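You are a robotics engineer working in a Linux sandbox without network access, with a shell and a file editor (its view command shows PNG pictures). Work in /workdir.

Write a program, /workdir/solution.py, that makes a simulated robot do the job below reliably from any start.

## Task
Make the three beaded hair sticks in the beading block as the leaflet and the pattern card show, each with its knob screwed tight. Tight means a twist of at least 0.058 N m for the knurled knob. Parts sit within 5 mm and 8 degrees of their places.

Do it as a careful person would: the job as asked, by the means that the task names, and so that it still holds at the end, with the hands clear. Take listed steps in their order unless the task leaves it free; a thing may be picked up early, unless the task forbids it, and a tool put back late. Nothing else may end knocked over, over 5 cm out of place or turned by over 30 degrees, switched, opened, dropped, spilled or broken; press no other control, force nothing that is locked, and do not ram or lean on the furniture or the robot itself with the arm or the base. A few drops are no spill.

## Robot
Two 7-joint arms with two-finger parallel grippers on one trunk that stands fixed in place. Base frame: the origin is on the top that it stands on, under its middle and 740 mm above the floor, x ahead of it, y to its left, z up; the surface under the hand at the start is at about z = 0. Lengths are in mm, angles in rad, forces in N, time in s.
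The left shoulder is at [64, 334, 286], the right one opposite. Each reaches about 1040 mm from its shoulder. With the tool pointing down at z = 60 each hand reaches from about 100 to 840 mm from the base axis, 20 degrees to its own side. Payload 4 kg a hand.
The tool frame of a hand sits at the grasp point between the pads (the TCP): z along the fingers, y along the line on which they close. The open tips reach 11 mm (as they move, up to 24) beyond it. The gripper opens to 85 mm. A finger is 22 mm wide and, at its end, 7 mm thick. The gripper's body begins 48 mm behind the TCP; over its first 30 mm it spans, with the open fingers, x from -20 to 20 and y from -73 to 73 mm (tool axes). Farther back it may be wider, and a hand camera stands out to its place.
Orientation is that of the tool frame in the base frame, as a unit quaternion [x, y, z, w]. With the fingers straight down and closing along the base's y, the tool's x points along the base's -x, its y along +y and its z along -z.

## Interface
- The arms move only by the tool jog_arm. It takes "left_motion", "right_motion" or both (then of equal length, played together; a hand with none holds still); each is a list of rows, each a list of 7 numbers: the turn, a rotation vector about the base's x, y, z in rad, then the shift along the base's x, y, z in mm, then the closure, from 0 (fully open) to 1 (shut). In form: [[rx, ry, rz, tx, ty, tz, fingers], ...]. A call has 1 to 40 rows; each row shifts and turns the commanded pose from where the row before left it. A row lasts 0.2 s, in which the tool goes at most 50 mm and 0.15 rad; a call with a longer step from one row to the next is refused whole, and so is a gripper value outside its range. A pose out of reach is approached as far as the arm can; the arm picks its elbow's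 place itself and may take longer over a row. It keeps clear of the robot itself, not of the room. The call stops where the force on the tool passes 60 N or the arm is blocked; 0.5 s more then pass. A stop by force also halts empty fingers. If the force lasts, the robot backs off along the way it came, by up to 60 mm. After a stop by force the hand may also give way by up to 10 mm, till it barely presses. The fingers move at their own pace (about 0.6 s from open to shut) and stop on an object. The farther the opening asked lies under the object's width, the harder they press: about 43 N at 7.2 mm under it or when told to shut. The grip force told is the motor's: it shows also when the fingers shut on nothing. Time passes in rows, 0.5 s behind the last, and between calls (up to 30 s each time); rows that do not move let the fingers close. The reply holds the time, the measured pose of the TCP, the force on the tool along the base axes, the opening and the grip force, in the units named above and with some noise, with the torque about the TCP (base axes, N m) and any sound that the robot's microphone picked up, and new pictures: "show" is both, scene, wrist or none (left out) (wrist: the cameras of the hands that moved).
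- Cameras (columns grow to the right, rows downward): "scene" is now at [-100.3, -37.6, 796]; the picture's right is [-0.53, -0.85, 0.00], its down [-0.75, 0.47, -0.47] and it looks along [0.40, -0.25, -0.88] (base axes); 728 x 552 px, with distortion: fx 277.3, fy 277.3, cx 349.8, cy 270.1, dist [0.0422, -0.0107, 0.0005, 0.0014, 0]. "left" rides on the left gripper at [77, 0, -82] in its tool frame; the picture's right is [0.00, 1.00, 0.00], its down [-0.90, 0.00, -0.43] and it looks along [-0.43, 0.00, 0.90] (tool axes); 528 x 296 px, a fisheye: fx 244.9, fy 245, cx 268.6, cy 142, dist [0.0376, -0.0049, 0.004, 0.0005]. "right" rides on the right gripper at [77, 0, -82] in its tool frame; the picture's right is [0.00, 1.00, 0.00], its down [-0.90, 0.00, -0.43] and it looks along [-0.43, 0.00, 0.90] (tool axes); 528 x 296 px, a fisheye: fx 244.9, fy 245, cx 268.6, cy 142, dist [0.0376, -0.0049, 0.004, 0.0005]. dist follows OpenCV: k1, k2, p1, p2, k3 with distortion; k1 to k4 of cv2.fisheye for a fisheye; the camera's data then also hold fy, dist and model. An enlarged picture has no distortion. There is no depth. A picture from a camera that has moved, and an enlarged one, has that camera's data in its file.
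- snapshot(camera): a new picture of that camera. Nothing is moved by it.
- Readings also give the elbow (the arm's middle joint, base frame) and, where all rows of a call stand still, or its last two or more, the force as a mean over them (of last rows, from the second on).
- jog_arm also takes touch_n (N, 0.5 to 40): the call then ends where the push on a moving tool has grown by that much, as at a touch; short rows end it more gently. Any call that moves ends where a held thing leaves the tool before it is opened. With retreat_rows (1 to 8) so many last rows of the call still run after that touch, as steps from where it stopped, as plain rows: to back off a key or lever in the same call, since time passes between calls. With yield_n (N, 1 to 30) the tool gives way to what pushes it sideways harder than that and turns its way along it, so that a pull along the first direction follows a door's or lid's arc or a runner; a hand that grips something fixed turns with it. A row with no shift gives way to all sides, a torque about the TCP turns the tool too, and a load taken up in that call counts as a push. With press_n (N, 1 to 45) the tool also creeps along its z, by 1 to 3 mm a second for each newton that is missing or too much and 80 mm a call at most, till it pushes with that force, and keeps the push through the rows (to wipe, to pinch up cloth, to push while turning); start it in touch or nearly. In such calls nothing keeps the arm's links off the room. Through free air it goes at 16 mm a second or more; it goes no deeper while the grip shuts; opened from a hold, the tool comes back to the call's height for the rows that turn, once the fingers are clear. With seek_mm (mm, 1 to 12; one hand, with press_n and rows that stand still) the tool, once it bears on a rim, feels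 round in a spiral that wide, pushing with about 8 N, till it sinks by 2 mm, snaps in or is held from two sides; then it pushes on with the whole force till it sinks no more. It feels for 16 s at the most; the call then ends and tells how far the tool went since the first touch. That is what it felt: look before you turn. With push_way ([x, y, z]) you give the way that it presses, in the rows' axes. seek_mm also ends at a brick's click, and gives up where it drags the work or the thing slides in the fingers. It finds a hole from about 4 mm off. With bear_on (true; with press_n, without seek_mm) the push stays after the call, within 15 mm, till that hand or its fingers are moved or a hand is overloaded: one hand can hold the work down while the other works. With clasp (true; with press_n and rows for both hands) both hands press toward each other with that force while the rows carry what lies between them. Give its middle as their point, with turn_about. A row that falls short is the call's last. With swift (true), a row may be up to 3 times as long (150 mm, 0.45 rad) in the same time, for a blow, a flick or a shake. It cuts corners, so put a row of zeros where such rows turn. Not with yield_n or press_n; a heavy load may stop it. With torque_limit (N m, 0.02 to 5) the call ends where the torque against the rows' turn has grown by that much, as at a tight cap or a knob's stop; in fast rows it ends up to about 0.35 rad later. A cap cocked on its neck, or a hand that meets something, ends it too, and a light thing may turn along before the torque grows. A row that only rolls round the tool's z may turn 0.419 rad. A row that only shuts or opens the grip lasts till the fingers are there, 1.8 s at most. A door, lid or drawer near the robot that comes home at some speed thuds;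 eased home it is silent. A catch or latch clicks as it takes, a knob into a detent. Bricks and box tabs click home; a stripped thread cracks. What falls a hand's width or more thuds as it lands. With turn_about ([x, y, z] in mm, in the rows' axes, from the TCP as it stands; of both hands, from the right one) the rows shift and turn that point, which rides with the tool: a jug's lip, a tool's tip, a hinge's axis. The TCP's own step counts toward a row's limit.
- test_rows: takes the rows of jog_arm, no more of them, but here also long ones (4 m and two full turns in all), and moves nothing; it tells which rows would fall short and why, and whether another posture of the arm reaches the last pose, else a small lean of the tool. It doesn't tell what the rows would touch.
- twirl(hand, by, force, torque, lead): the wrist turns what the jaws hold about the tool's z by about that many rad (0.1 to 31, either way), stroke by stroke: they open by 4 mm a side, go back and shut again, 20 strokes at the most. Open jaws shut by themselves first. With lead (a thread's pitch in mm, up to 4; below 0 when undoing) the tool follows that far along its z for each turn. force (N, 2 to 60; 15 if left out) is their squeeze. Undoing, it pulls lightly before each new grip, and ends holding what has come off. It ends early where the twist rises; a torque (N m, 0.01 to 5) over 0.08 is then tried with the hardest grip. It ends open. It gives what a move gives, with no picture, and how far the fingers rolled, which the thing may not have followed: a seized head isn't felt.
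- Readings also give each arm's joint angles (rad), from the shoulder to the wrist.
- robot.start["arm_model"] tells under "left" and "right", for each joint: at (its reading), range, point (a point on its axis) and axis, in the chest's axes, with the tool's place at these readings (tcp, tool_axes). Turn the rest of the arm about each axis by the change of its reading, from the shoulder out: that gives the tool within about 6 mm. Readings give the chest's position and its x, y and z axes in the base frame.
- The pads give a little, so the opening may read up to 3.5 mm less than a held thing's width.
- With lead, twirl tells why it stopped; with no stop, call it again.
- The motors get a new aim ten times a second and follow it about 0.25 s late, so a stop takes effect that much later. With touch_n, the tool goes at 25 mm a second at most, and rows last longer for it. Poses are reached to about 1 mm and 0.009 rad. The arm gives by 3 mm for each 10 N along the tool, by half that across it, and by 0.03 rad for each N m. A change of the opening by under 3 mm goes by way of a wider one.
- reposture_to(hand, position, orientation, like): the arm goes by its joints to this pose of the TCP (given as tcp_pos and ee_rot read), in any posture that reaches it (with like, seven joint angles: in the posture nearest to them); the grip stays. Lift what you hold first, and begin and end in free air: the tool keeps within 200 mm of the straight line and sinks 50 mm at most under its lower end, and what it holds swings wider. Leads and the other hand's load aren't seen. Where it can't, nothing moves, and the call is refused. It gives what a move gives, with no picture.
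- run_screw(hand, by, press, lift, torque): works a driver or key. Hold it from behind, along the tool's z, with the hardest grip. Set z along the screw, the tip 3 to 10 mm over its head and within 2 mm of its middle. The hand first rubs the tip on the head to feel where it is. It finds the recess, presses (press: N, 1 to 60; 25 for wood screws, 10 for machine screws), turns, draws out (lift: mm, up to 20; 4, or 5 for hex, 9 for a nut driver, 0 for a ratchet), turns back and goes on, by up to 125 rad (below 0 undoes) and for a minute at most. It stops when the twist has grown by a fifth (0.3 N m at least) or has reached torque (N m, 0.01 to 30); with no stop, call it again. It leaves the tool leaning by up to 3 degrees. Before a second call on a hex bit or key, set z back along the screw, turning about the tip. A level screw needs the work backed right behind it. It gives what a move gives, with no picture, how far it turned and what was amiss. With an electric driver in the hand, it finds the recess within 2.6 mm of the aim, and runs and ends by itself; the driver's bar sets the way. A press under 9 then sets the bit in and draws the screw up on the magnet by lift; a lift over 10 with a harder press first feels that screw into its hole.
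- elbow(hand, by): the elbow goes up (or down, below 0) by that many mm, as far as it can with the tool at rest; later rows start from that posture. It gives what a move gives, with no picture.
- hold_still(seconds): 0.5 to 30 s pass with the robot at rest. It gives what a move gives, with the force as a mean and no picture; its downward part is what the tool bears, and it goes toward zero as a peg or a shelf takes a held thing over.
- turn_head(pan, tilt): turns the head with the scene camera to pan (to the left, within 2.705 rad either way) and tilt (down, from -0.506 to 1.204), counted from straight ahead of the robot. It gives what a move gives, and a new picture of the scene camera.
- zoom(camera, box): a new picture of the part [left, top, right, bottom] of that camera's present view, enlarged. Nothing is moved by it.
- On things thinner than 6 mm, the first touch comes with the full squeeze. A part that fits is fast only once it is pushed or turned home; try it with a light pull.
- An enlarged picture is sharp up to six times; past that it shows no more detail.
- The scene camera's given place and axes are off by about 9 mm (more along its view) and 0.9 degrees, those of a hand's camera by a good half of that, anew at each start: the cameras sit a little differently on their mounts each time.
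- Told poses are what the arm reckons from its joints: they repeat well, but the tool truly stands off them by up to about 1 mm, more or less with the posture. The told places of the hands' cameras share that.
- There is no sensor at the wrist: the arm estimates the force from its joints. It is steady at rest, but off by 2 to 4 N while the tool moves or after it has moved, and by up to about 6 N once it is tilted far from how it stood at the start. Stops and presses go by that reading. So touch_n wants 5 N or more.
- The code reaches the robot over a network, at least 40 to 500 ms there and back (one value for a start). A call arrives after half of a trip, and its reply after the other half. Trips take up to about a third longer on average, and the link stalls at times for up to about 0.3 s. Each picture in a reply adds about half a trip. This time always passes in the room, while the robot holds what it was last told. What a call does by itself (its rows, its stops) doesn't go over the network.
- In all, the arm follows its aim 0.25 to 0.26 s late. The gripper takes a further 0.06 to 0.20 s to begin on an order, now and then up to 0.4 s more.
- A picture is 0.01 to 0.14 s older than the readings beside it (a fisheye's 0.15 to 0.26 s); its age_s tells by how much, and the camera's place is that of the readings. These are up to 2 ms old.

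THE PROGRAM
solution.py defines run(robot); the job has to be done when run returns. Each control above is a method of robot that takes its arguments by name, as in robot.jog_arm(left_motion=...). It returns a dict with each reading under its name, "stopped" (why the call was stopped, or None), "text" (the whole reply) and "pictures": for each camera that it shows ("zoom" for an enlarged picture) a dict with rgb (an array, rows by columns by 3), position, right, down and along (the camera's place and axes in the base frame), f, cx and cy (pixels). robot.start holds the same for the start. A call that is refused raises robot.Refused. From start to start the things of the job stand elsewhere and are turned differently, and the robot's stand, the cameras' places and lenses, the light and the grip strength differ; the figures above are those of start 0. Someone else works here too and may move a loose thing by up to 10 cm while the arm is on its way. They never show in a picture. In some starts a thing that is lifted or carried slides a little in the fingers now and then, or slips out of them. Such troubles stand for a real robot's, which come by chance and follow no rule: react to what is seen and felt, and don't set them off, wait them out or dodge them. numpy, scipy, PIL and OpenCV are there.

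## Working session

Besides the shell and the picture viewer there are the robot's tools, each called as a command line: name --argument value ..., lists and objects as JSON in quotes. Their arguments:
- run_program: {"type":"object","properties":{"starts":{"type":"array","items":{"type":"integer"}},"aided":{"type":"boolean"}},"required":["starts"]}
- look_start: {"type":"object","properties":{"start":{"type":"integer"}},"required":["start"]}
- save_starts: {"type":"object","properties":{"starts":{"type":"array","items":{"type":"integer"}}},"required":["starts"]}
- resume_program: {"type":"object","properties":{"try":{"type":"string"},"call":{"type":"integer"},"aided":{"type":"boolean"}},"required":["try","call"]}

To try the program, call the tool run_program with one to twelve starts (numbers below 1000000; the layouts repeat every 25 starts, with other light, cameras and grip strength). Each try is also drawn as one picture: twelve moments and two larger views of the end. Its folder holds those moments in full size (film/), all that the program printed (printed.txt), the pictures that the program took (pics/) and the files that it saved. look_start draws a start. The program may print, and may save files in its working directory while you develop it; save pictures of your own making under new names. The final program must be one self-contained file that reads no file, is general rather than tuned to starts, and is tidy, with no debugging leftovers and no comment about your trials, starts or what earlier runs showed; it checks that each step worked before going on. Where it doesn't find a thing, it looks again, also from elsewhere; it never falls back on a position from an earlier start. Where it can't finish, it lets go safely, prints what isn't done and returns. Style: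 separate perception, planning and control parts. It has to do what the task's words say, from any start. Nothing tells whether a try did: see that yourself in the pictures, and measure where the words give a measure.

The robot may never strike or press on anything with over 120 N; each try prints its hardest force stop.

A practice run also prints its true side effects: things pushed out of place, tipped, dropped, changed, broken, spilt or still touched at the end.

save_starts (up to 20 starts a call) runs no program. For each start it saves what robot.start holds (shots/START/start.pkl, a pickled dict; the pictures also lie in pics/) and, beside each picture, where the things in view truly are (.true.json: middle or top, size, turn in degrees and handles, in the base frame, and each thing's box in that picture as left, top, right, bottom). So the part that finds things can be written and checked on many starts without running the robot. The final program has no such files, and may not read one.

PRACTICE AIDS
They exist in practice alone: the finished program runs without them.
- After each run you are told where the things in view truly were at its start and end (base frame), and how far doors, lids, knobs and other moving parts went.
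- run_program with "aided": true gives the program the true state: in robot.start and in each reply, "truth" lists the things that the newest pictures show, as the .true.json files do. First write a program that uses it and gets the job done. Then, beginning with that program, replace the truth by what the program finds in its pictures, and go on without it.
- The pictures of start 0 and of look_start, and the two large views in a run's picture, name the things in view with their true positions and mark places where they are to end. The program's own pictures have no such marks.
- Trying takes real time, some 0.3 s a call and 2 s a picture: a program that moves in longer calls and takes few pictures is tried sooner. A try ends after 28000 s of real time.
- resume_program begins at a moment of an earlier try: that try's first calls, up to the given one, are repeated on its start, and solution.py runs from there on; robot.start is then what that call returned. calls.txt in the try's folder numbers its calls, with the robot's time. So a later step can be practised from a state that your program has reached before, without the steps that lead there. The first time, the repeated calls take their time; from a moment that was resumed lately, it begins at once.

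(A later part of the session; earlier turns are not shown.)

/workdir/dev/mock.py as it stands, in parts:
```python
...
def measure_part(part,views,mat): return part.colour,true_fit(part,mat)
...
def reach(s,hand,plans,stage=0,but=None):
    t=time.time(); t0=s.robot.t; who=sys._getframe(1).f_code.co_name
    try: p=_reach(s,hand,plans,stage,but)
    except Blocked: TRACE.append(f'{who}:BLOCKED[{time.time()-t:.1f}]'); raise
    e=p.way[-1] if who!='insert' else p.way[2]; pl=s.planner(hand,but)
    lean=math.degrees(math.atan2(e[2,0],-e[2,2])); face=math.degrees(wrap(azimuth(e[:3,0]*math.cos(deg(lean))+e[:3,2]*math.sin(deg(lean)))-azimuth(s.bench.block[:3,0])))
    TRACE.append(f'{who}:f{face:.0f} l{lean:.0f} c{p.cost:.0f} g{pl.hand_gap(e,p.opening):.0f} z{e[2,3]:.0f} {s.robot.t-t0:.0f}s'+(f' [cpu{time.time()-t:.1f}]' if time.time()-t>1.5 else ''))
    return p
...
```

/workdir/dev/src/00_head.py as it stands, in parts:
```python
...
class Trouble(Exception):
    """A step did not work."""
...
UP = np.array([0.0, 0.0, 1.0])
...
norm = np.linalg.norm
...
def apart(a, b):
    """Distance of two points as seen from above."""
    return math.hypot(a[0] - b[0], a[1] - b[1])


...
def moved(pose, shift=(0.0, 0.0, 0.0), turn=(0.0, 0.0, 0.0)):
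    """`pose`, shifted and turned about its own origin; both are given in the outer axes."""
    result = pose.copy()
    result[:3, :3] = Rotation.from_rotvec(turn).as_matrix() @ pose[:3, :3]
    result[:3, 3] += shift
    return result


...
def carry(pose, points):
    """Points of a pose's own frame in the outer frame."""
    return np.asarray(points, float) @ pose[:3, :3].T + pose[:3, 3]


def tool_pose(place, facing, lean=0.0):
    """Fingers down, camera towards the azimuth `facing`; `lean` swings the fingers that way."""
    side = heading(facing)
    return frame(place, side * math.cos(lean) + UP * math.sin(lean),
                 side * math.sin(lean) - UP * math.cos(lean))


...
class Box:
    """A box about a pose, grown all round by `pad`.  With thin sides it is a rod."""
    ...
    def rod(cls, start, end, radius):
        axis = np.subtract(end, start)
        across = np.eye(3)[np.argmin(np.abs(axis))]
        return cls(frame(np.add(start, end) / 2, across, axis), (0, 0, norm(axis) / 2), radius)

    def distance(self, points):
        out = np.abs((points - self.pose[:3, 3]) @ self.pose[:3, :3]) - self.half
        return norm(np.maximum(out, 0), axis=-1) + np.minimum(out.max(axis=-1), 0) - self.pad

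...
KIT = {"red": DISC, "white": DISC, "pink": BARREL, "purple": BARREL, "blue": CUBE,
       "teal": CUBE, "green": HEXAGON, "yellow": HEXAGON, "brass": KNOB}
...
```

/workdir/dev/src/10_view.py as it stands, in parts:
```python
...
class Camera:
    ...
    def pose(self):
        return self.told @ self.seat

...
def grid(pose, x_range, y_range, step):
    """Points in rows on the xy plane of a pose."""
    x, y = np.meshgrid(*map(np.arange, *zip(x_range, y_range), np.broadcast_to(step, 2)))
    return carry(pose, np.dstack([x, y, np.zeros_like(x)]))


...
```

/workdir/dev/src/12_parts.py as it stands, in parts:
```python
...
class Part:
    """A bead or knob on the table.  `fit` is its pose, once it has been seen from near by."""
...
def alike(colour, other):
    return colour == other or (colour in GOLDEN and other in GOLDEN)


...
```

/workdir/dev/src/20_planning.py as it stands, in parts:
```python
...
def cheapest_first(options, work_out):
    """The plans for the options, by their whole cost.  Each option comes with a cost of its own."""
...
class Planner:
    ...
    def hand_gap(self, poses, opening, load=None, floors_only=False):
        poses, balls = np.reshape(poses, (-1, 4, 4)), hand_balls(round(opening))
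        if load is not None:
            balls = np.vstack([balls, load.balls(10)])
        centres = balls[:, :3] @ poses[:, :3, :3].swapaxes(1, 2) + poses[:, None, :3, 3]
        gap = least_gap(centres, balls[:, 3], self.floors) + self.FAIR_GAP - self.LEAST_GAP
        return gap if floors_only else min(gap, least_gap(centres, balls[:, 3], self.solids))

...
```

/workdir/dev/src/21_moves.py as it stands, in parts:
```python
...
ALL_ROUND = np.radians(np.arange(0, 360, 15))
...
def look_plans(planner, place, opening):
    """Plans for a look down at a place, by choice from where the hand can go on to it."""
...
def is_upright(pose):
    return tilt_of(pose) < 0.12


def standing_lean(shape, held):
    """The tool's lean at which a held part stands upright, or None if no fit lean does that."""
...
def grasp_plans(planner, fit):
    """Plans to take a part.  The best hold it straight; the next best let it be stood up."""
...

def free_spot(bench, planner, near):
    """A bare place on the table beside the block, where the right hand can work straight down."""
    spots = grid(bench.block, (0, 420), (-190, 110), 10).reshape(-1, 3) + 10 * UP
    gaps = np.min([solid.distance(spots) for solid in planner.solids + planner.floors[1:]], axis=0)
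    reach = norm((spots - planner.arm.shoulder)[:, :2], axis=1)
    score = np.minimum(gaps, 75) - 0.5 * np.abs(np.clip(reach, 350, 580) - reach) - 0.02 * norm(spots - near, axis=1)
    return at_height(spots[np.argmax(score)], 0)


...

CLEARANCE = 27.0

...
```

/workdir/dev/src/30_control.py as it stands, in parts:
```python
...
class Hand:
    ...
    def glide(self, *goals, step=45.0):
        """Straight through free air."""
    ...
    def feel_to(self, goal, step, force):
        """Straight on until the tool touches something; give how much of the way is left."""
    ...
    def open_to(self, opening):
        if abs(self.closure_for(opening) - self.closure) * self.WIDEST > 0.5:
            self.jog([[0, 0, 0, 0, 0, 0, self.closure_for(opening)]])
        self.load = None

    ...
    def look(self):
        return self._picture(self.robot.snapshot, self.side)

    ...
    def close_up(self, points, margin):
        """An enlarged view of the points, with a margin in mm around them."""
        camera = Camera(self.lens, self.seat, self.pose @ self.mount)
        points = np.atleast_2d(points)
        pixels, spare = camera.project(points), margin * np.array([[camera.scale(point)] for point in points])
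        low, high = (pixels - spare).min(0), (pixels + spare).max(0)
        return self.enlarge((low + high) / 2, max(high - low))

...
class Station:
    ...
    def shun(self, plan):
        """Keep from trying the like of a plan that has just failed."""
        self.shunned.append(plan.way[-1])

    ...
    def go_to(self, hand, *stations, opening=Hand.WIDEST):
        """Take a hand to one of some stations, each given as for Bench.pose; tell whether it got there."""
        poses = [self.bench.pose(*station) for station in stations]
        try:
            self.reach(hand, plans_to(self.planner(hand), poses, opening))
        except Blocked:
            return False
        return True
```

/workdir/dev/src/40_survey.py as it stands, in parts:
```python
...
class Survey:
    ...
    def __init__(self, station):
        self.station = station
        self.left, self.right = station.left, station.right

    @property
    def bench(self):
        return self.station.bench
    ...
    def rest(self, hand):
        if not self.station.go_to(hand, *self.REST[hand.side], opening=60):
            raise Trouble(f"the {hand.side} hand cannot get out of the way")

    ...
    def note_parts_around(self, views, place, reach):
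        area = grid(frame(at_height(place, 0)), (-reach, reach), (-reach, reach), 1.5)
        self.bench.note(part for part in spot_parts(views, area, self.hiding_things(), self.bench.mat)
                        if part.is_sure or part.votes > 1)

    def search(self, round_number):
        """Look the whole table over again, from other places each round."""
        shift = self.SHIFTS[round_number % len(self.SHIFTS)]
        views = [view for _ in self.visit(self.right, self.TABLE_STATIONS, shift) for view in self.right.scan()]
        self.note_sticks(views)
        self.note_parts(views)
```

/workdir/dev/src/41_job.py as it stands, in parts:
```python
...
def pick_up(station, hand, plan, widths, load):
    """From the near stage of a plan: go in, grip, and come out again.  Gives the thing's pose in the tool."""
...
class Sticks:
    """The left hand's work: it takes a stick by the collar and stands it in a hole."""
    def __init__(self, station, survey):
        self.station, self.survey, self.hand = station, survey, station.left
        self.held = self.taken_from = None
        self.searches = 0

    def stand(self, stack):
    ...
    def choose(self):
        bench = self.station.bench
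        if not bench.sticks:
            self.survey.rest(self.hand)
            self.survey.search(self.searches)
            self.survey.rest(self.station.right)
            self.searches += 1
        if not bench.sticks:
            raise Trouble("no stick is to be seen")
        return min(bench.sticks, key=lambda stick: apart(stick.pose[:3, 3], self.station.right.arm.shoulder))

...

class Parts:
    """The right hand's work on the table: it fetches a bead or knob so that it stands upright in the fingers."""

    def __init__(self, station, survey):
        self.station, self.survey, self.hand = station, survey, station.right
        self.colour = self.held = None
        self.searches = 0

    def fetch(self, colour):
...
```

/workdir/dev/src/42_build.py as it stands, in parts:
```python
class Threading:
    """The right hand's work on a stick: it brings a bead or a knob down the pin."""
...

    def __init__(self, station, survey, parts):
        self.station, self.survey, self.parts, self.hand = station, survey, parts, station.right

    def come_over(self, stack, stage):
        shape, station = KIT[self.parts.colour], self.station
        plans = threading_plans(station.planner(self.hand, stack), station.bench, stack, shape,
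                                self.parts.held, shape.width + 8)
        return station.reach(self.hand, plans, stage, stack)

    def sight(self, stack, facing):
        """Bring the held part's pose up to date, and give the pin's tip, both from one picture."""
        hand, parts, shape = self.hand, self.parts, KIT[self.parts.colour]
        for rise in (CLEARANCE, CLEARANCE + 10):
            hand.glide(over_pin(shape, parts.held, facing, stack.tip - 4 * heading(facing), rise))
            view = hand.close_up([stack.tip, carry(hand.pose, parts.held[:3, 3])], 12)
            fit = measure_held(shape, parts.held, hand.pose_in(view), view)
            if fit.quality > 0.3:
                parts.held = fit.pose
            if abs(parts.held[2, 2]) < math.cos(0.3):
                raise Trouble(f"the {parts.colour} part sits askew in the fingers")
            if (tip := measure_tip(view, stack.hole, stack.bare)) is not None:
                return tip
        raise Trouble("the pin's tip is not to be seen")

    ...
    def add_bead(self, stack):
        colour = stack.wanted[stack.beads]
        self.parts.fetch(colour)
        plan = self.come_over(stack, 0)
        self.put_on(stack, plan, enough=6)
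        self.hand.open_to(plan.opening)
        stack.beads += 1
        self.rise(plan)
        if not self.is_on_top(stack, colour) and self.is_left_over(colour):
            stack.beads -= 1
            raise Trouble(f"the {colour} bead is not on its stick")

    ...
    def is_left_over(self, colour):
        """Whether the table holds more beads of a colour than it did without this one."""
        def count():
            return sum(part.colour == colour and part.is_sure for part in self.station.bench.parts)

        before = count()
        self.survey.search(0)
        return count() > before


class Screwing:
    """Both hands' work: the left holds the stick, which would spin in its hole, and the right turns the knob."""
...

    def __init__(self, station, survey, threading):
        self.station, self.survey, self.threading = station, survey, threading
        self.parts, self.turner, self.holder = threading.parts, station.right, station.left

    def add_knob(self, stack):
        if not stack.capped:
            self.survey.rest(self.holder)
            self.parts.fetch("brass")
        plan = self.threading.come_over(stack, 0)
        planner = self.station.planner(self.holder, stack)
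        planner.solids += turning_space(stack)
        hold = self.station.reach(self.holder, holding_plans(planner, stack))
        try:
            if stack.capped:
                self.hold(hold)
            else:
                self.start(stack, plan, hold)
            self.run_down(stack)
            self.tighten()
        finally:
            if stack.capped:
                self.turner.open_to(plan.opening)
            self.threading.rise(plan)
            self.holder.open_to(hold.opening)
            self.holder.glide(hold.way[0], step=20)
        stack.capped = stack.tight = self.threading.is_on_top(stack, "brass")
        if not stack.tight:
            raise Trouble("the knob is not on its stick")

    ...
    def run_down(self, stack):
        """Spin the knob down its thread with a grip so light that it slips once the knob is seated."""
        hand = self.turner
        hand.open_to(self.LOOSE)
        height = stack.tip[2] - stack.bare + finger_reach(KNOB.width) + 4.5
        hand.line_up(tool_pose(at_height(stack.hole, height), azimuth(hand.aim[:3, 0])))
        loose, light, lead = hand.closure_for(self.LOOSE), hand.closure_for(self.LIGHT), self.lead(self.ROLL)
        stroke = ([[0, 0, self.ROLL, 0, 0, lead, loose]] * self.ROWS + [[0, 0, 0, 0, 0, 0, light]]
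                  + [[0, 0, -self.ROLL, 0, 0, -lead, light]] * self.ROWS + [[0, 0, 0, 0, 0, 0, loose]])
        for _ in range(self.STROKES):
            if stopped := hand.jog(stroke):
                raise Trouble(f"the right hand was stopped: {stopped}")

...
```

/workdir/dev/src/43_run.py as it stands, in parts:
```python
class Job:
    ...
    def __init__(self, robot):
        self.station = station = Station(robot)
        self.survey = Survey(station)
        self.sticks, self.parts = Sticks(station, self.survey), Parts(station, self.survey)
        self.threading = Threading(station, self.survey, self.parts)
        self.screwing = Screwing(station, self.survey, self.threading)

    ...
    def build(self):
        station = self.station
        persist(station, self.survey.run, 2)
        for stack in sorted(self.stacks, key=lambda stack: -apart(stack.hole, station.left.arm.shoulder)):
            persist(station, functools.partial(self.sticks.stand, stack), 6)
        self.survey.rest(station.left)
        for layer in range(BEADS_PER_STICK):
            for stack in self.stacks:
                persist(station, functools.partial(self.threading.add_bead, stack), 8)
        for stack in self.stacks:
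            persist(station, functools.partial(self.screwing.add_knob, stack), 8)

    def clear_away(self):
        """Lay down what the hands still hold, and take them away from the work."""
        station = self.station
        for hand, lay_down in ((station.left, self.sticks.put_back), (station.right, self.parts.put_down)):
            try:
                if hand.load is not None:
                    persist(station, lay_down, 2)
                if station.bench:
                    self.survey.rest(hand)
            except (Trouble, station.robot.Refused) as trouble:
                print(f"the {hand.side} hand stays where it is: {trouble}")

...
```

```bash
cd /workdir; python - <<'EOF'
p='dev/src/21_moves.py'; s=open(p).read()
a=s.index('def free_spot('); b=s.index('CLEARANCE = 27.0')
s=s[:a]+'''def free_spots(bench, planner, taker, near):
    """Bare places on the table, each with a cost, that one arm reaches and from which `taker` lifts straight up."""
    spots = grid(bench.block, (-60, 420), (-190, 130), 10).reshape(-1, 3)
    gaps = np.min([solid.distance(spots + height * UP) - room for solid in planner.solids + planner.floors[1:]
                   for height, room in ((10, 0), (150, 30))], axis=0)
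    own, other = (norm((spots - arm.shoulder)[:, :2], axis=1) for arm in (planner.arm, taker))
    costs = (0.3 * np.maximum(70 - gaps, 0) + 0.1 * np.abs(np.clip(other, 320, 580) - other)
             + 0.2 * np.maximum(own - 760, 0) + 0.005 * norm(spots - near, axis=1))
    chosen = []
    for k in np.argsort(costs):
        if len(chosen) < 6 and gaps[k] > 22 and all(apart(spots[k], spot) > 40 for _, spot in chosen):
            chosen.append((costs[k], spots[k]))
    return chosen


def laying_plans(planner, spots, shape, held, lean, opening):
    """Plans to put a held part down at one of the spots, with the tool at the given lean."""
    def work_out(spot, facing):
        tool = tool_pose(spot, facing, lean)
        axis = abs((tool @ held)[2, 2])
        height = shape.height / 2 * axis + shape.width / 2 * math.sqrt(max(1 - axis ** 2, 0))
        tool = moved(tool, spot + (height + 0.5) * UP - carry(tool, held[:3, 3]))
        for rise in np.arange(0, 12, 0.5):
            raised = moved(tool, rise * UP)
            if planner.hand_gap(raised, shape.width, floors_only=True) >= planner.FAIR_GAP - 0.5:
                return planner.plan([moved(raised, up * UP) for up in (110, 15, 0)], opening, held)
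        return None

    return cheapest_first([(cost, (spot, facing)) for cost, spot in spots for facing in ALL_ROUND[::2]], work_out)


'''+s[b:]
open(p,'w').write(s)

p='dev/src/41_job.py'; s=open(p).read()
a=s.index('class Parts:')
s=s[:a]+'''class Picker:
    """A hand's work on the table: it takes a bead or a knob, or stands it on a free spot."""

    def __init__(self, station, survey, hand):
        self.station, self.survey, self.hand = station, survey, hand
        self.colour = self.held = None

    @property
    def shape(self):
        return KIT[self.colour]

    def examine(self, part, plan, views):
        """Add a close view of a part, and bring its pose up to date."""
        bench, wanted = self.station.bench, part.colour
        views.append(self.hand.close_up(part.place, 25))
        found = measure_part(part, views, bench.mat)
        if found is None:
            bench.parts.remove(part)
            self.hand.glide(plan.way[0])
            self.survey.note_parts_around([self.hand.look(), self.hand.close_up(part.place, 125)], part.place, 140)
            if any(apart(other.place, part.place) < 8 for other in bench.parts):
                self.station.shun(plan)
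            raise Trouble(f"the {wanted} part is not where it was")
        part.colour, part.fit = found
        part.place = part.fit.place
        self.survey.note_parts_around(views[-1:], part.place, 60)
        if part.colour != wanted:
            raise Trouble(f"the part is {part.colour}, not {wanted}")

    def take(self, part):
        station, hand, views = self.station, self.hand, []
        plan = station.reach(hand, look_plans(station.planner(hand, part), part.place, 28.0), 0, part)
        for _ in range(2):
            self.examine(part, plan, views)
            plan = station.reach(hand, grasp_plans(station.planner(hand, part), part.fit), 1, part)
        shape, centre = part.shape, plan.held[:3, 3]
        load = Box.rod(centre - UP, centre + UP, shape.radius)
        try:
            self.held = pick_up(station, hand, plan, (min(shape.width, plan.opening - 12), plan.opening - 7), load)
            self.colour = part.colour
        finally:
            if hand.load is not None:
                station.bench.parts.remove(part)

    def put_down(self):
        station, hand = self.station, self.hand
        if hand.load is None:
            return
        planner = station.planner(hand)
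        spots = free_spots(station.bench, planner, station.right.arm, hand.pose[:3, 3])
        lean = standing_lean(self.shape, self.held)
        if lean is None:
            lean = math.atan2(hand.pose[2, 0], -hand.pose[2, 2])
        plan = station.reach(hand, laying_plans(planner, spots, self.shape, self.held, lean, hand.opening + 12), 1)
        try:
            hand.feel_to(plan.way[2], 2, 6)
            hand.open_to(plan.opening)
            station.bench.parts.append(Part(self.colour, carry(hand.pose, self.held[:3, 3]), votes=100))
        finally:
            hand.glide(plan.way[0], step=25)


class Supply:
    """Gets a bead or a knob into the right hand so that it stands upright in the fingers.

    A part that lies, leans or can be taken only at a slant is first stood on a free spot;
    the left hand does that for one which the right hand cannot get at.
    """

    def __init__(self, station, survey):
        self.station, self.survey = station, survey
        self.picker, self.helper = Picker(station, survey, station.right), Picker(station, survey, station.left)

    def fetch(self, colour):
        for _ in range(5):
            self.helper.put_down()
            self.survey.rest(self.helper.hand)
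            self.picker.put_down()
            part = self.choose(colour)
            try:
                self.picker.take(part)
            except Blocked:
                self.picker.put_down()
                self.survey.rest(self.picker.hand)
                self.helper.take(self.choose(colour))
                continue
            if is_upright(part.fit.pose) and abs(self.picker.held[2, 2]) > 0.995:
                return
        raise Trouble(f"a {colour} part will not stand upright")

    def choose(self, colour):
        bench = self.station.bench
        if all(part.colour != colour for part in bench.parts):
            self.survey.search()
        same = [part for part in bench.parts if alike(part.colour, colour) and (part.colour == colour or not part.fit)]
        if not same:
            raise Trouble(f"no {colour} part is to be seen")
        return max(same, key=lambda part: (part.colour == colour, part.votes))
'''
s=s.replace("        self.searches = 0\n","").replace("            self.survey.search(self.searches)\n","            self.survey.search()\n").replace("            self.searches += 1\n","")
open(p,'w').write(s)

p='dev/src/40_survey.py'; s=open(p).read()
s=s.replace('''    def search(self, round_number):
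        """Look the whole table over again, from other places each round."""
        shift = self.SHIFTS[round_number % len(self.SHIFTS)]
''','''    def search(self):
        """Look the whole table over again, from other places each time."""
        shift = next(self.shifts)
''').replace('''        self.left, self.right = station.left, station.right

    @property''','''        self.left, self.right = station.left, station.right
        self.shifts = itertools.cycle(self.SHIFTS)

    @property''')
open(p,'w').write(s)

p='dev/src/30_control.py'; s=open(p).read()
s=s.replace('''        poses = [self.bench.pose(*station) for station in stations]
''','''        poses = [self.bench.pose(*station) for station in stations]
        if any(np.allclose(pose, hand.aim, atol=0.01) for pose in poses):
            return True
''')
open(p,'w').write(s)

p='dev/src/42_build.py'; s=open(p).read()
s=s.replace('''    def __init__(self, station, survey, parts):
        self.station, self.survey, self.parts, self.hand = station, survey, parts, station.right
''','''    def __init__(self, station, survey, supply):
        self.station, self.survey, self.supply = station, survey, supply
        self.picker, self.hand = supply.picker, station.right
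''')
s=s.replace("shape, station = KIT[self.parts.colour], self.station","shape, station = self.picker.shape, self.station")
s=s.replace("hand, parts, shape = self.hand, self.parts, KIT[self.parts.colour]","hand, picker, shape = self.hand, self.picker, self.picker.shape")
s=s.replace("self.parts.fetch(colour)","self.supply.fetch(colour)").replace("self.survey.search(0)","self.survey.search()")
s=s.replace('''            self.survey.rest(self.holder)
            self.parts.fetch("brass")''','''            self.threading.supply.fetch("brass")''')
s=s.replace('''    def __init__(self, station, survey, threading):
        self.station, self.survey, self.threading = station, survey, threading
        self.parts, self.turner, self.holder = threading.parts, station.right, station.left''','''    def __init__(self, station, threading):
        self.station, self.threading = station, threading
        self.picker, self.turner, self.holder = threading.picker, station.right, station.left''')
import re
s=s.replace("self.parts.held","self.picker.held").replace("parts.held","picker.held").replace("parts.colour","picker.colour")
open(p,'w').write(s)

p='dev/src/43_run.py'; s=open(p).read()
s=s.replace('''        self.sticks, self.parts = Sticks(station, self.survey), Parts(station, self.survey)
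        self.threading = Threading(station, self.survey, self.parts)
        self.screwing = Screwing(station, self.survey, self.threading)''','''        self.sticks, self.supply = Sticks(station, self.survey), Supply(station, self.survey)
        self.threading = Threading(station, self.survey, self.supply)
        self.screwing = Screwing(station, self.threading)''')
s=s.replace("        self.survey.rest(station.left)\n","").replace("for layer in range","for _ in range")
s=s.replace('''        for hand, lay_down in ((station.left, self.sticks.put_back), (station.right, self.parts.put_down)):''','''        has_sticks = all(stack.standing for stack in self.stacks)
        for hand, lay_down in ((station.left, self.supply.helper.put_down if has_sticks else self.sticks.put_back),
                               (station.right, self.supply.picker.put_down)):''')
open(p,'w').write(s)
EOF
python dev/mock.py v 0 2>&1 | cut -c1-600 | tail -8 > dev/o1.txt & python dev/mock.py q 1 2 3 | cut -c1-600; wait; cat dev/o1.txt
```

```text
== layout 1
trying again: the left hand has no way to where it is needed
trying again: the left hand has no way to where it is needed
trying again: the left hand has no way to where it is needed
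trying again: the left hand has no way to where it is needed
trying again: the left hand has no way to where it is needed
trying again: the left hand has no way to where it is needed
trying again: the left hand has no way to where it is needed
  add_knob 505 brass@[716, 34] 194s | go_to:f0 l0 c1 g40 z430 6s | take:f-75 l0 c2 g20 z37 5s | take:f-75 l0 c2 g9 z26 2s | take:f-60 l0 c2 g9 z26 1s | come_over:f90 l0 c3 g26 z192 9s | add_knob:BLOCKED[5.1] | put_down:f45 l0 c5 g10 z27 4s | take:f45 l0 c1 g21 z38 2s | take:f45 l0 c2 g9 z26 2s | take:f60 l0 c2 g9 z26 1s | come_over:f90 l0 c1 g26 z192 2s | add_knob:BLOCKED[5.1] | put_down:f45 l0 c5 g10 z27 4s | take:f45 l0 c1 g21 z38 2s | take:f45 l0 c2 g9 z26 2s | take:f60 l0 c2 g9 z26 1s | come_over:f90 l0 c1 g26 z192 2s | add_knob:BLOCKED[5.0] | put_down:f45 l0 c5 g10 z27 4s | take:f45 l0 c1
GAVE UP the left hand has no way to where it is needed
   sim 950 cpu 120
== layout 2
trying again: the left hand has no way to where it is needed
trying again: the left hand has no way to where it is needed
trying again: the left hand has no way to where it is needed
trying again: the left hand has no way to where it is needed
trying again: the left hand has no way to where it is needed
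  stand 354  22s | take:f0 l-10 c3 g16 z35 13s [cpu1.6] | take:f-0 l-10 c1 g16 z35 1s | take:f-0 l-10 c1 g16 z35 1s | insert:BLOCKED[1.3] | insert:BLOCKED[1.2] | insert:BLOCKED[1.2] | insert:BLOCKED[1.2] | insert:BLOCKED[1.2] | insert:BLOCKED[1.1] 
GAVE UP the left hand has no way to where it is needed
   sim 139 cpu 14
== layout 3
trying again: the left hand has no way to where it is needed
trying again: the left hand has no way to where it is needed
trying again: the left hand has no way to where it is needed
trying again: the left hand has no way to where it is needed
trying again: the left hand has no way to where it is needed
  stand 354  0s | take:BLOCKED[2.4] | take:BLOCKED[2.5] | take:BLOCKED[2.5] | take:BLOCKED[2.6] | take:BLOCKED[2.6] | take:BLOCKED[2.6] 
GAVE UP the left hand has no way to where it is needed
the left hand stays where it is: the left hand cannot get out of the way
   sim 105 cpu 20
trying again: the left hand has no way to where it is needed
trying again: the left hand has no way to where it is needed
trying again: the left hand has no way to where it is needed
trying again: the left hand has no way to where it is needed
  add_knob 506 brass@[485, -243] 217s | go_to:f0 l0 c1 g40 z430 6s | take:f-135 l20 c10 g18 z37 4s | take:f-150 l12 c12 g8 z28 5s [cpu3.9] | take:f-30 l-12 c12 g8 z28 8s [cpu3.8] | put_down:f-15 l-12 c4 g9 z28 5s | take:f-15 l0 c1 g21 z38 2s | take:f-15 l0 c2 g9 z26 2s | take:f-15 l0 c2 g9 z26 1s | come_over:f90 l0 c2 g26 z192 7s | add_knob:BLOCKED[5.5] | put_down:f105 l0 c3 g9 z26 4s | take:f105 l0 c1 g16 z38 2s | take:f105 l0 c2 g9 z26 2s | take:f105 l0 c2 g9 z26 1s | come_over:f90 l0 c1 g26 z192 2s | add_knob:BLOCKED[5.6] | put_down:f105 l0 c3 g9 z26 4s | take:f105 l0 c1 g16 z38 2s | take:f
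GAVE UP the left hand has no way to where it is needed
  put_down None  9s | put_down:f105 l0 c3 g9 z26 4s 
   sim 1065 cpu 147
```

```bash
cd /workdir; ls; wc -l dev/src/*.py; cat dev/mk.sh; cat dev/src/00_head.py dev/src/13_model.py
```

```text
dev
pics
runs
shots
solution.py
start0
   223 dev/src/00_head.py
   229 dev/src/10_view.py
   257 dev/src/11_bench.py
   256 dev/src/12_parts.py
    81 dev/src/13_model.py
   251 dev/src/20_planning.py
   198 dev/src/21_moves.py
   237 dev/src/30_control.py
   126 dev/src/40_survey.py
   228 dev/src/41_job.py
   166 dev/src/42_build.py
    57 dev/src/43_run.py
  2309 total
#!/bin/bash
cd /workdir; cat "$@" > solution.py
"""Make three beaded hair sticks in the beading block.

The left hand stands the sticks in the block and holds each one while its knob is screwed
on; the right hand threads the beads and turns the knobs.  Lengths are in mm, angles in
rad and places in the robot's base frame.  A pose is a 4 x 4 matrix.
"""
import functools
import heapq
import itertools
import math
import time
from dataclasses import dataclass, field

import cv2
import numpy as np
from scipy.optimize import least_squares, minimize
from scipy.spatial.transform import Rotation


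class Trouble(Exception):
    """A step did not work."""


# ======================================================================================
# Geometry
# ======================================================================================

UP = np.array([0.0, 0.0, 1.0])
deg = math.radians
norm = np.linalg.norm
inverse = np.linalg.inv


def unit(vectors):
    return vectors / np.maximum(norm(vectors, axis=-1, keepdims=True), 1e-9)


def wrap(angle, period=2 * math.pi):
    return (angle + period / 2) % period - period / 2


def heading(angle):
    return np.array([math.cos(angle), math.sin(angle), 0.0])


def azimuth(vector):
    return math.atan2(vector[1], vector[0])


def at_height(point, z):
    return np.array([point[0], point[1], z])


def apart(a, b):
    """Distance of two points as seen from above."""
    return math.hypot(a[0] - b[0], a[1] - b[1])


def frame(place, x=(1.0, 0.0, 0.0), z=UP):
    """The pose at `place` with the given z axis, and its x axis nearest to `x`."""
    z = unit(np.asarray(z, float))
    y = unit(np.cross(z, x))
    result = np.eye(4)
    result[:3] = np.column_stack([np.cross(y, z), y, z, place])
    return result


def moved(pose, shift=(0.0, 0.0, 0.0), turn=(0.0, 0.0, 0.0)):
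    """`pose`, shifted and turned about its own origin; both are given in the outer axes."""
    result = pose.copy()
    result[:3, :3] = Rotation.from_rotvec(turn).as_matrix() @ pose[:3, :3]
    result[:3, 3] += shift
    return result


def step_between(start, end):
    """The shift and the turn that take one pose to another."""
    turn = Rotation.from_matrix(end[:3, :3] @ start[:3, :3].T).as_rotvec()
    return end[:3, 3] - start[:3, 3], turn


def carry(pose, points):
    """Points of a pose's own frame in the outer frame."""
    return np.asarray(points, float) @ pose[:3, :3].T + pose[:3, 3]


def tool_pose(place, facing, lean=0.0):
    """Fingers down, camera towards the azimuth `facing`; `lean` swings the fingers that way."""
    side = heading(facing)
    return frame(place, side * math.cos(lean) + UP * math.sin(lean),
                 side * math.sin(lean) - UP * math.cos(lean))


def between(start, end, shift_step, turn_step):
    """Even steps on the straight way from one pose to another, without the first."""
    shift, turn = step_between(start, end)
    count = max(1, math.ceil(norm(shift) / shift_step), math.ceil(norm(turn) / turn_step))
    return [moved(start, shift * k / count, turn * k / count) for k in range(1, count + 1)]


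def backed(pose, distance):
    """A tool pose drawn back along its fingers."""
    return moved(pose, -distance * pose[:3, 2])


def tilt_of(pose):
    return math.acos(min(1.0, max(-1.0, pose[2, 2])))


class Box:
    """A box about a pose, grown all round by `pad`.  With thin sides it is a rod."""

    def __init__(self, pose, half, pad=0.0):
        self.pose, self.half, self.pad = pose, np.asarray(half, float), pad
        extent = np.abs(pose[:3, :3]) @ self.half + pad
        self.low, self.high = pose[:3, 3] - extent, pose[:3, 3] + extent

    @classmethod
    def spanning(cls, pose, low, high, pad=0.0):
        low, high = np.asarray(low, float), np.asarray(high, float)
        return cls(pose @ frame((low + high) / 2), np.abs(high - low) / 2, pad)

    @classmethod
    def rod(cls, start, end, radius):
        axis = np.subtract(end, start)
        across = np.eye(3)[np.argmin(np.abs(axis))]
        return cls(frame(np.add(start, end) / 2, across, axis), (0, 0, norm(axis) / 2), radius)

    def distance(self, points):
        out = np.abs((points - self.pose[:3, 3]) @ self.pose[:3, :3]) - self.half
        return norm(np.maximum(out, 0), axis=-1) + np.minimum(out.max(axis=-1), 0) - self.pad

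    def balls(self, spacing):
        """Rows of x, y, z and radius that fill the box."""
        ticks = [np.linspace(-h, h, math.ceil(2 * h / spacing) + 1) for h in self.half]
        centres = carry(self.pose, list(itertools.product(*ticks)))
        return np.column_stack([centres, np.full(len(centres), self.pad)])


# ======================================================================================
# The kit
# ======================================================================================

class Shape:
    """A turned or faceted body about its z axis, kept as short pieces of its edges.

    `profile` lists (radius, height) from the bottom up.  Each piece has a middle, a span
    and the normals of the two faces that meet in it; a smooth piece shows only where it
    is on the outline.
    """
    ROUND = 24

    def __init__(self, profile, sides=ROUND, bore=0.0):
        self.sides, self.height = sides, profile[-1][1] - profile[0][1]
        self.radius = max(radius for radius, _ in profile)
        self.is_round = sides == self.ROUND
        self.width = 2 * self.radius * (1 if self.is_round else math.cos(math.pi / sides))
        self.pitch = 2 * math.pi / sides
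        self.has_top = not bore
        rings = [self._ring(radius, z, sides) for radius, z in profile]
        bands = [unit(np.cross(np.roll(low, -1, 0) - low, high - low))
                 for low, high in zip(rings, rings[1:])]
        faces = [np.tile(-UP, (sides, 1)), *bands, np.tile(UP, (sides, 1))]
        edges = [(ring, np.roll(ring, -1, 0), below, above, False)
                 for ring, below, above in zip(rings, faces, faces[1:])]
        edges += [(low, high, np.roll(band, 1, 0), band, self.is_round)
                  for low, high, band in zip(rings, rings[1:], bands)]
        for way in (-1, 1) if bore else ():
            rim = self._ring(bore / 2, way * self.height / 2, self.ROUND)
            face = np.tile(way * UP, (self.ROUND, 1))
            edges.append((rim, np.roll(rim, -1, 0), face, face, False))
        pieces = []
        for start, end, one, other, smooth in edges:
            count = math.ceil(norm(end[0] - start[0]) / 2)
            span = (end - start) / count
            smooth = smooth | (np.sum(one * other, axis=1) > 0.9) & (one is not other)
            pieces += [(start + (k + 0.5) * span, span, one, other, smooth) for k in range(count)]
        self.middles, self.spans, self.one, self.other, self.smooth = (
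            np.concatenate(column) for column in zip(*pieces))

    @staticmethod
    def _ring(radius, z, sides):
        angles = (np.arange(sides) + 0.5) * 2 * math.pi / sides
        return np.column_stack([radius * np.cos(angles), radius * np.sin(angles), np.full(sides, z)])

    def edges(self, pose, eye):
        """Middles, spans and weights of the pieces that show from `eye`."""
        sight = (eye - pose[:3, 3]) @ pose[:3, :3] - self.middles
        one, other = (np.einsum("ij,ij->i", sight, normals) > 0 for normals in (self.one, self.other))
        outline = one != other
        shown = outline | (one & ~self.smooth)
        return (carry(pose, self.middles[shown]), self.spans[shown] @ pose[:3, :3].T,
                np.where(outline[shown], 1.0, 0.8))


def chamfered(radius, height, chamfer):
    half = height / 2
    return [(radius - chamfer, -half), (radius, chamfer - half),
            (radius, half - chamfer), (radius - chamfer, half)]


CUBE = Shape([(9.9, -7), (9.9, 7)], sides=4, bore=5.4)
HEXAGON = Shape([(9, -6), (9, 6)], sides=6, bore=5.4)
BARREL = Shape(chamfered(7.5, 14, 2), bore=5.4)
DISC = Shape(chamfered(9.55, 9, 1.2), bore=5.0)
KNOB = Shape([(7, -7.5), (7, -1.5), (6.7, 2), (6, 4.2), (4.8, 6), (3.1, 7.5)])
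KIT = {"red": DISC, "white": DISC, "pink": BARREL, "purple": BARREL, "blue": CUBE,
       "teal": CUBE, "green": HEXAGON, "yellow": HEXAGON, "brass": KNOB}
BEADS_PER_STICK = 4

# A stick, measured along its axis from the middle of its collar.
POINT, COLLAR, TIP = -106.0, 6.0, 62.0
PIN_END = [(1.95, TIP - 1), (1.05, TIP)]
STICK = Shape([(0.8, POINT), (3.5, POINT + 14), (3.5, -COLLAR), (6, -COLLAR), (6, COLLAR),
               (2, COLLAR), *PIN_END])
THREAD_PITCH, THREAD_RUN = 0.7, 4.2
TIGHT = 0.058

BLOCK_SIZE = np.array([220.0, 44.0, 50.0])
HOLE_SPACING, HOLE_WIDTH, HOLE_DEPTH = 75.0, 8.0, 45.0
HOLES = np.array([(k * HOLE_SPACING, 0, BLOCK_SIZE[2]) for k in (-1, 0, 1)])
MAT_SIZE, MAT_HEIGHT, PEG_SPACING = np.array([250.0, 150.0]), 8.0, 50.0
BOARD_WIDTHS, BOARD_LENGTH = (420, 260), 312


# ---- What is known of the bench ------------------------------------------------------

@dataclass(eq=False)
class Stack:
    """A hole of the block, and what has been built in it."""
    hole: np.ndarray
    wanted: tuple = ()
    standing: bool = False
    beads: int = 0
    capped: bool = False
    tight: bool = False

    @property
    def tip(self):
        return at_height(self.hole, tip_height(self.hole))

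    @property
    def bare(self):
        """The length of pin above the beads."""
        return TIP - COLLAR - sum(KIT[colour].height for colour in self.wanted[:self.beads])

    def solids(self):
        """The stick is loose in its hole, so these leave room for its lean."""
        collar = self.tip - (TIP - COLLAR) * UP
        top = self.tip + (6 if self.capped else -6) * UP
        return [Box.rod(self.hole, collar, 8), Box.rod(collar, top, 15)] if self.standing else []

    def undone(self):
        """What is still to do here, in words."""
        beads = [f"the {colour} bead is not on" for colour in self.wanted[self.beads:]]
        return ["it is not in the block"] * (not self.standing) + beads + ["its knob is not tight"] * (not self.tight)


@dataclass
class Bench:
    block: np.ndarray
    stacks: list = field(default_factory=list)
    boards: list = field(default_factory=list)
    mat: Mat = None
    parts: list = field(default_factory=list)
    sticks: list = field(default_factory=list)
    cradle: list = field(default_factory=list)

    SPAN = (-450, 680), (-320, 300)

    def area(self, step):
        return grid(self.block, *self.SPAN, step)

    def pose(self, x, y, z, facing, lean=0):
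        """A tool pose in the block's frame, with its angles in degrees."""
        return self.block @ tool_pose((x, y, z), deg(facing), deg(lean))

    def table(self):
        return Box.spanning(self.block, (-1500, -1500, -100), (1500, 1500, 0))

    def tall_things(self, but=None):
        """What can hide a part.  Until both boards are found, all behind the block may be one."""
        half = BLOCK_SIZE * (0.5, 0.5, 0)
        solids = [Box.spanning(self.block, -half, half + BLOCK_SIZE[2] * UP, pad=0.5),
                  Box.spanning(self.block, (-half[0] - 22, -11, 0), (half[0] + 22, 11, 5), pad=2)]
        solids += [board.box() for board in self.boards]
        if len(self.boards) < 2:
            solids.append(Box.spanning(self.block, (-450, 130, 0), (700, 450, 280)))
        solids += [solid for stack in self.stacks if stack is not but for solid in stack.solids()]
        solids += [stick.box() for stick in self.sticks if stick is not but]
        return solids + ([] if but in self.sticks and self.in_cradle(but) else self.cradle)

    def in_cradle(self, stick):
        return any(box.distance(carry(stick.pose, (0, 0, POINT / 2))) < 0 for box in self.cradle)

    def obstacles(self, but=None):
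        """All that a hand keeps clear of, other than the table and the mat."""
        pegs = [Box.rod(peg - 2 * UP, peg + 2 * UP, 2.5) for peg in (self.mat.pegs if self.mat else ())]
        parts = [part.box() for part in self.parts if part is not but and part.is_sure]
        return self.tall_things(but) + pegs + parts

    def note(self, parts):
        """Add the parts that are not known yet."""
        self.parts += [part for part in parts if all(apart(part.place, known.place) > 14 for known in self.parts)]
```

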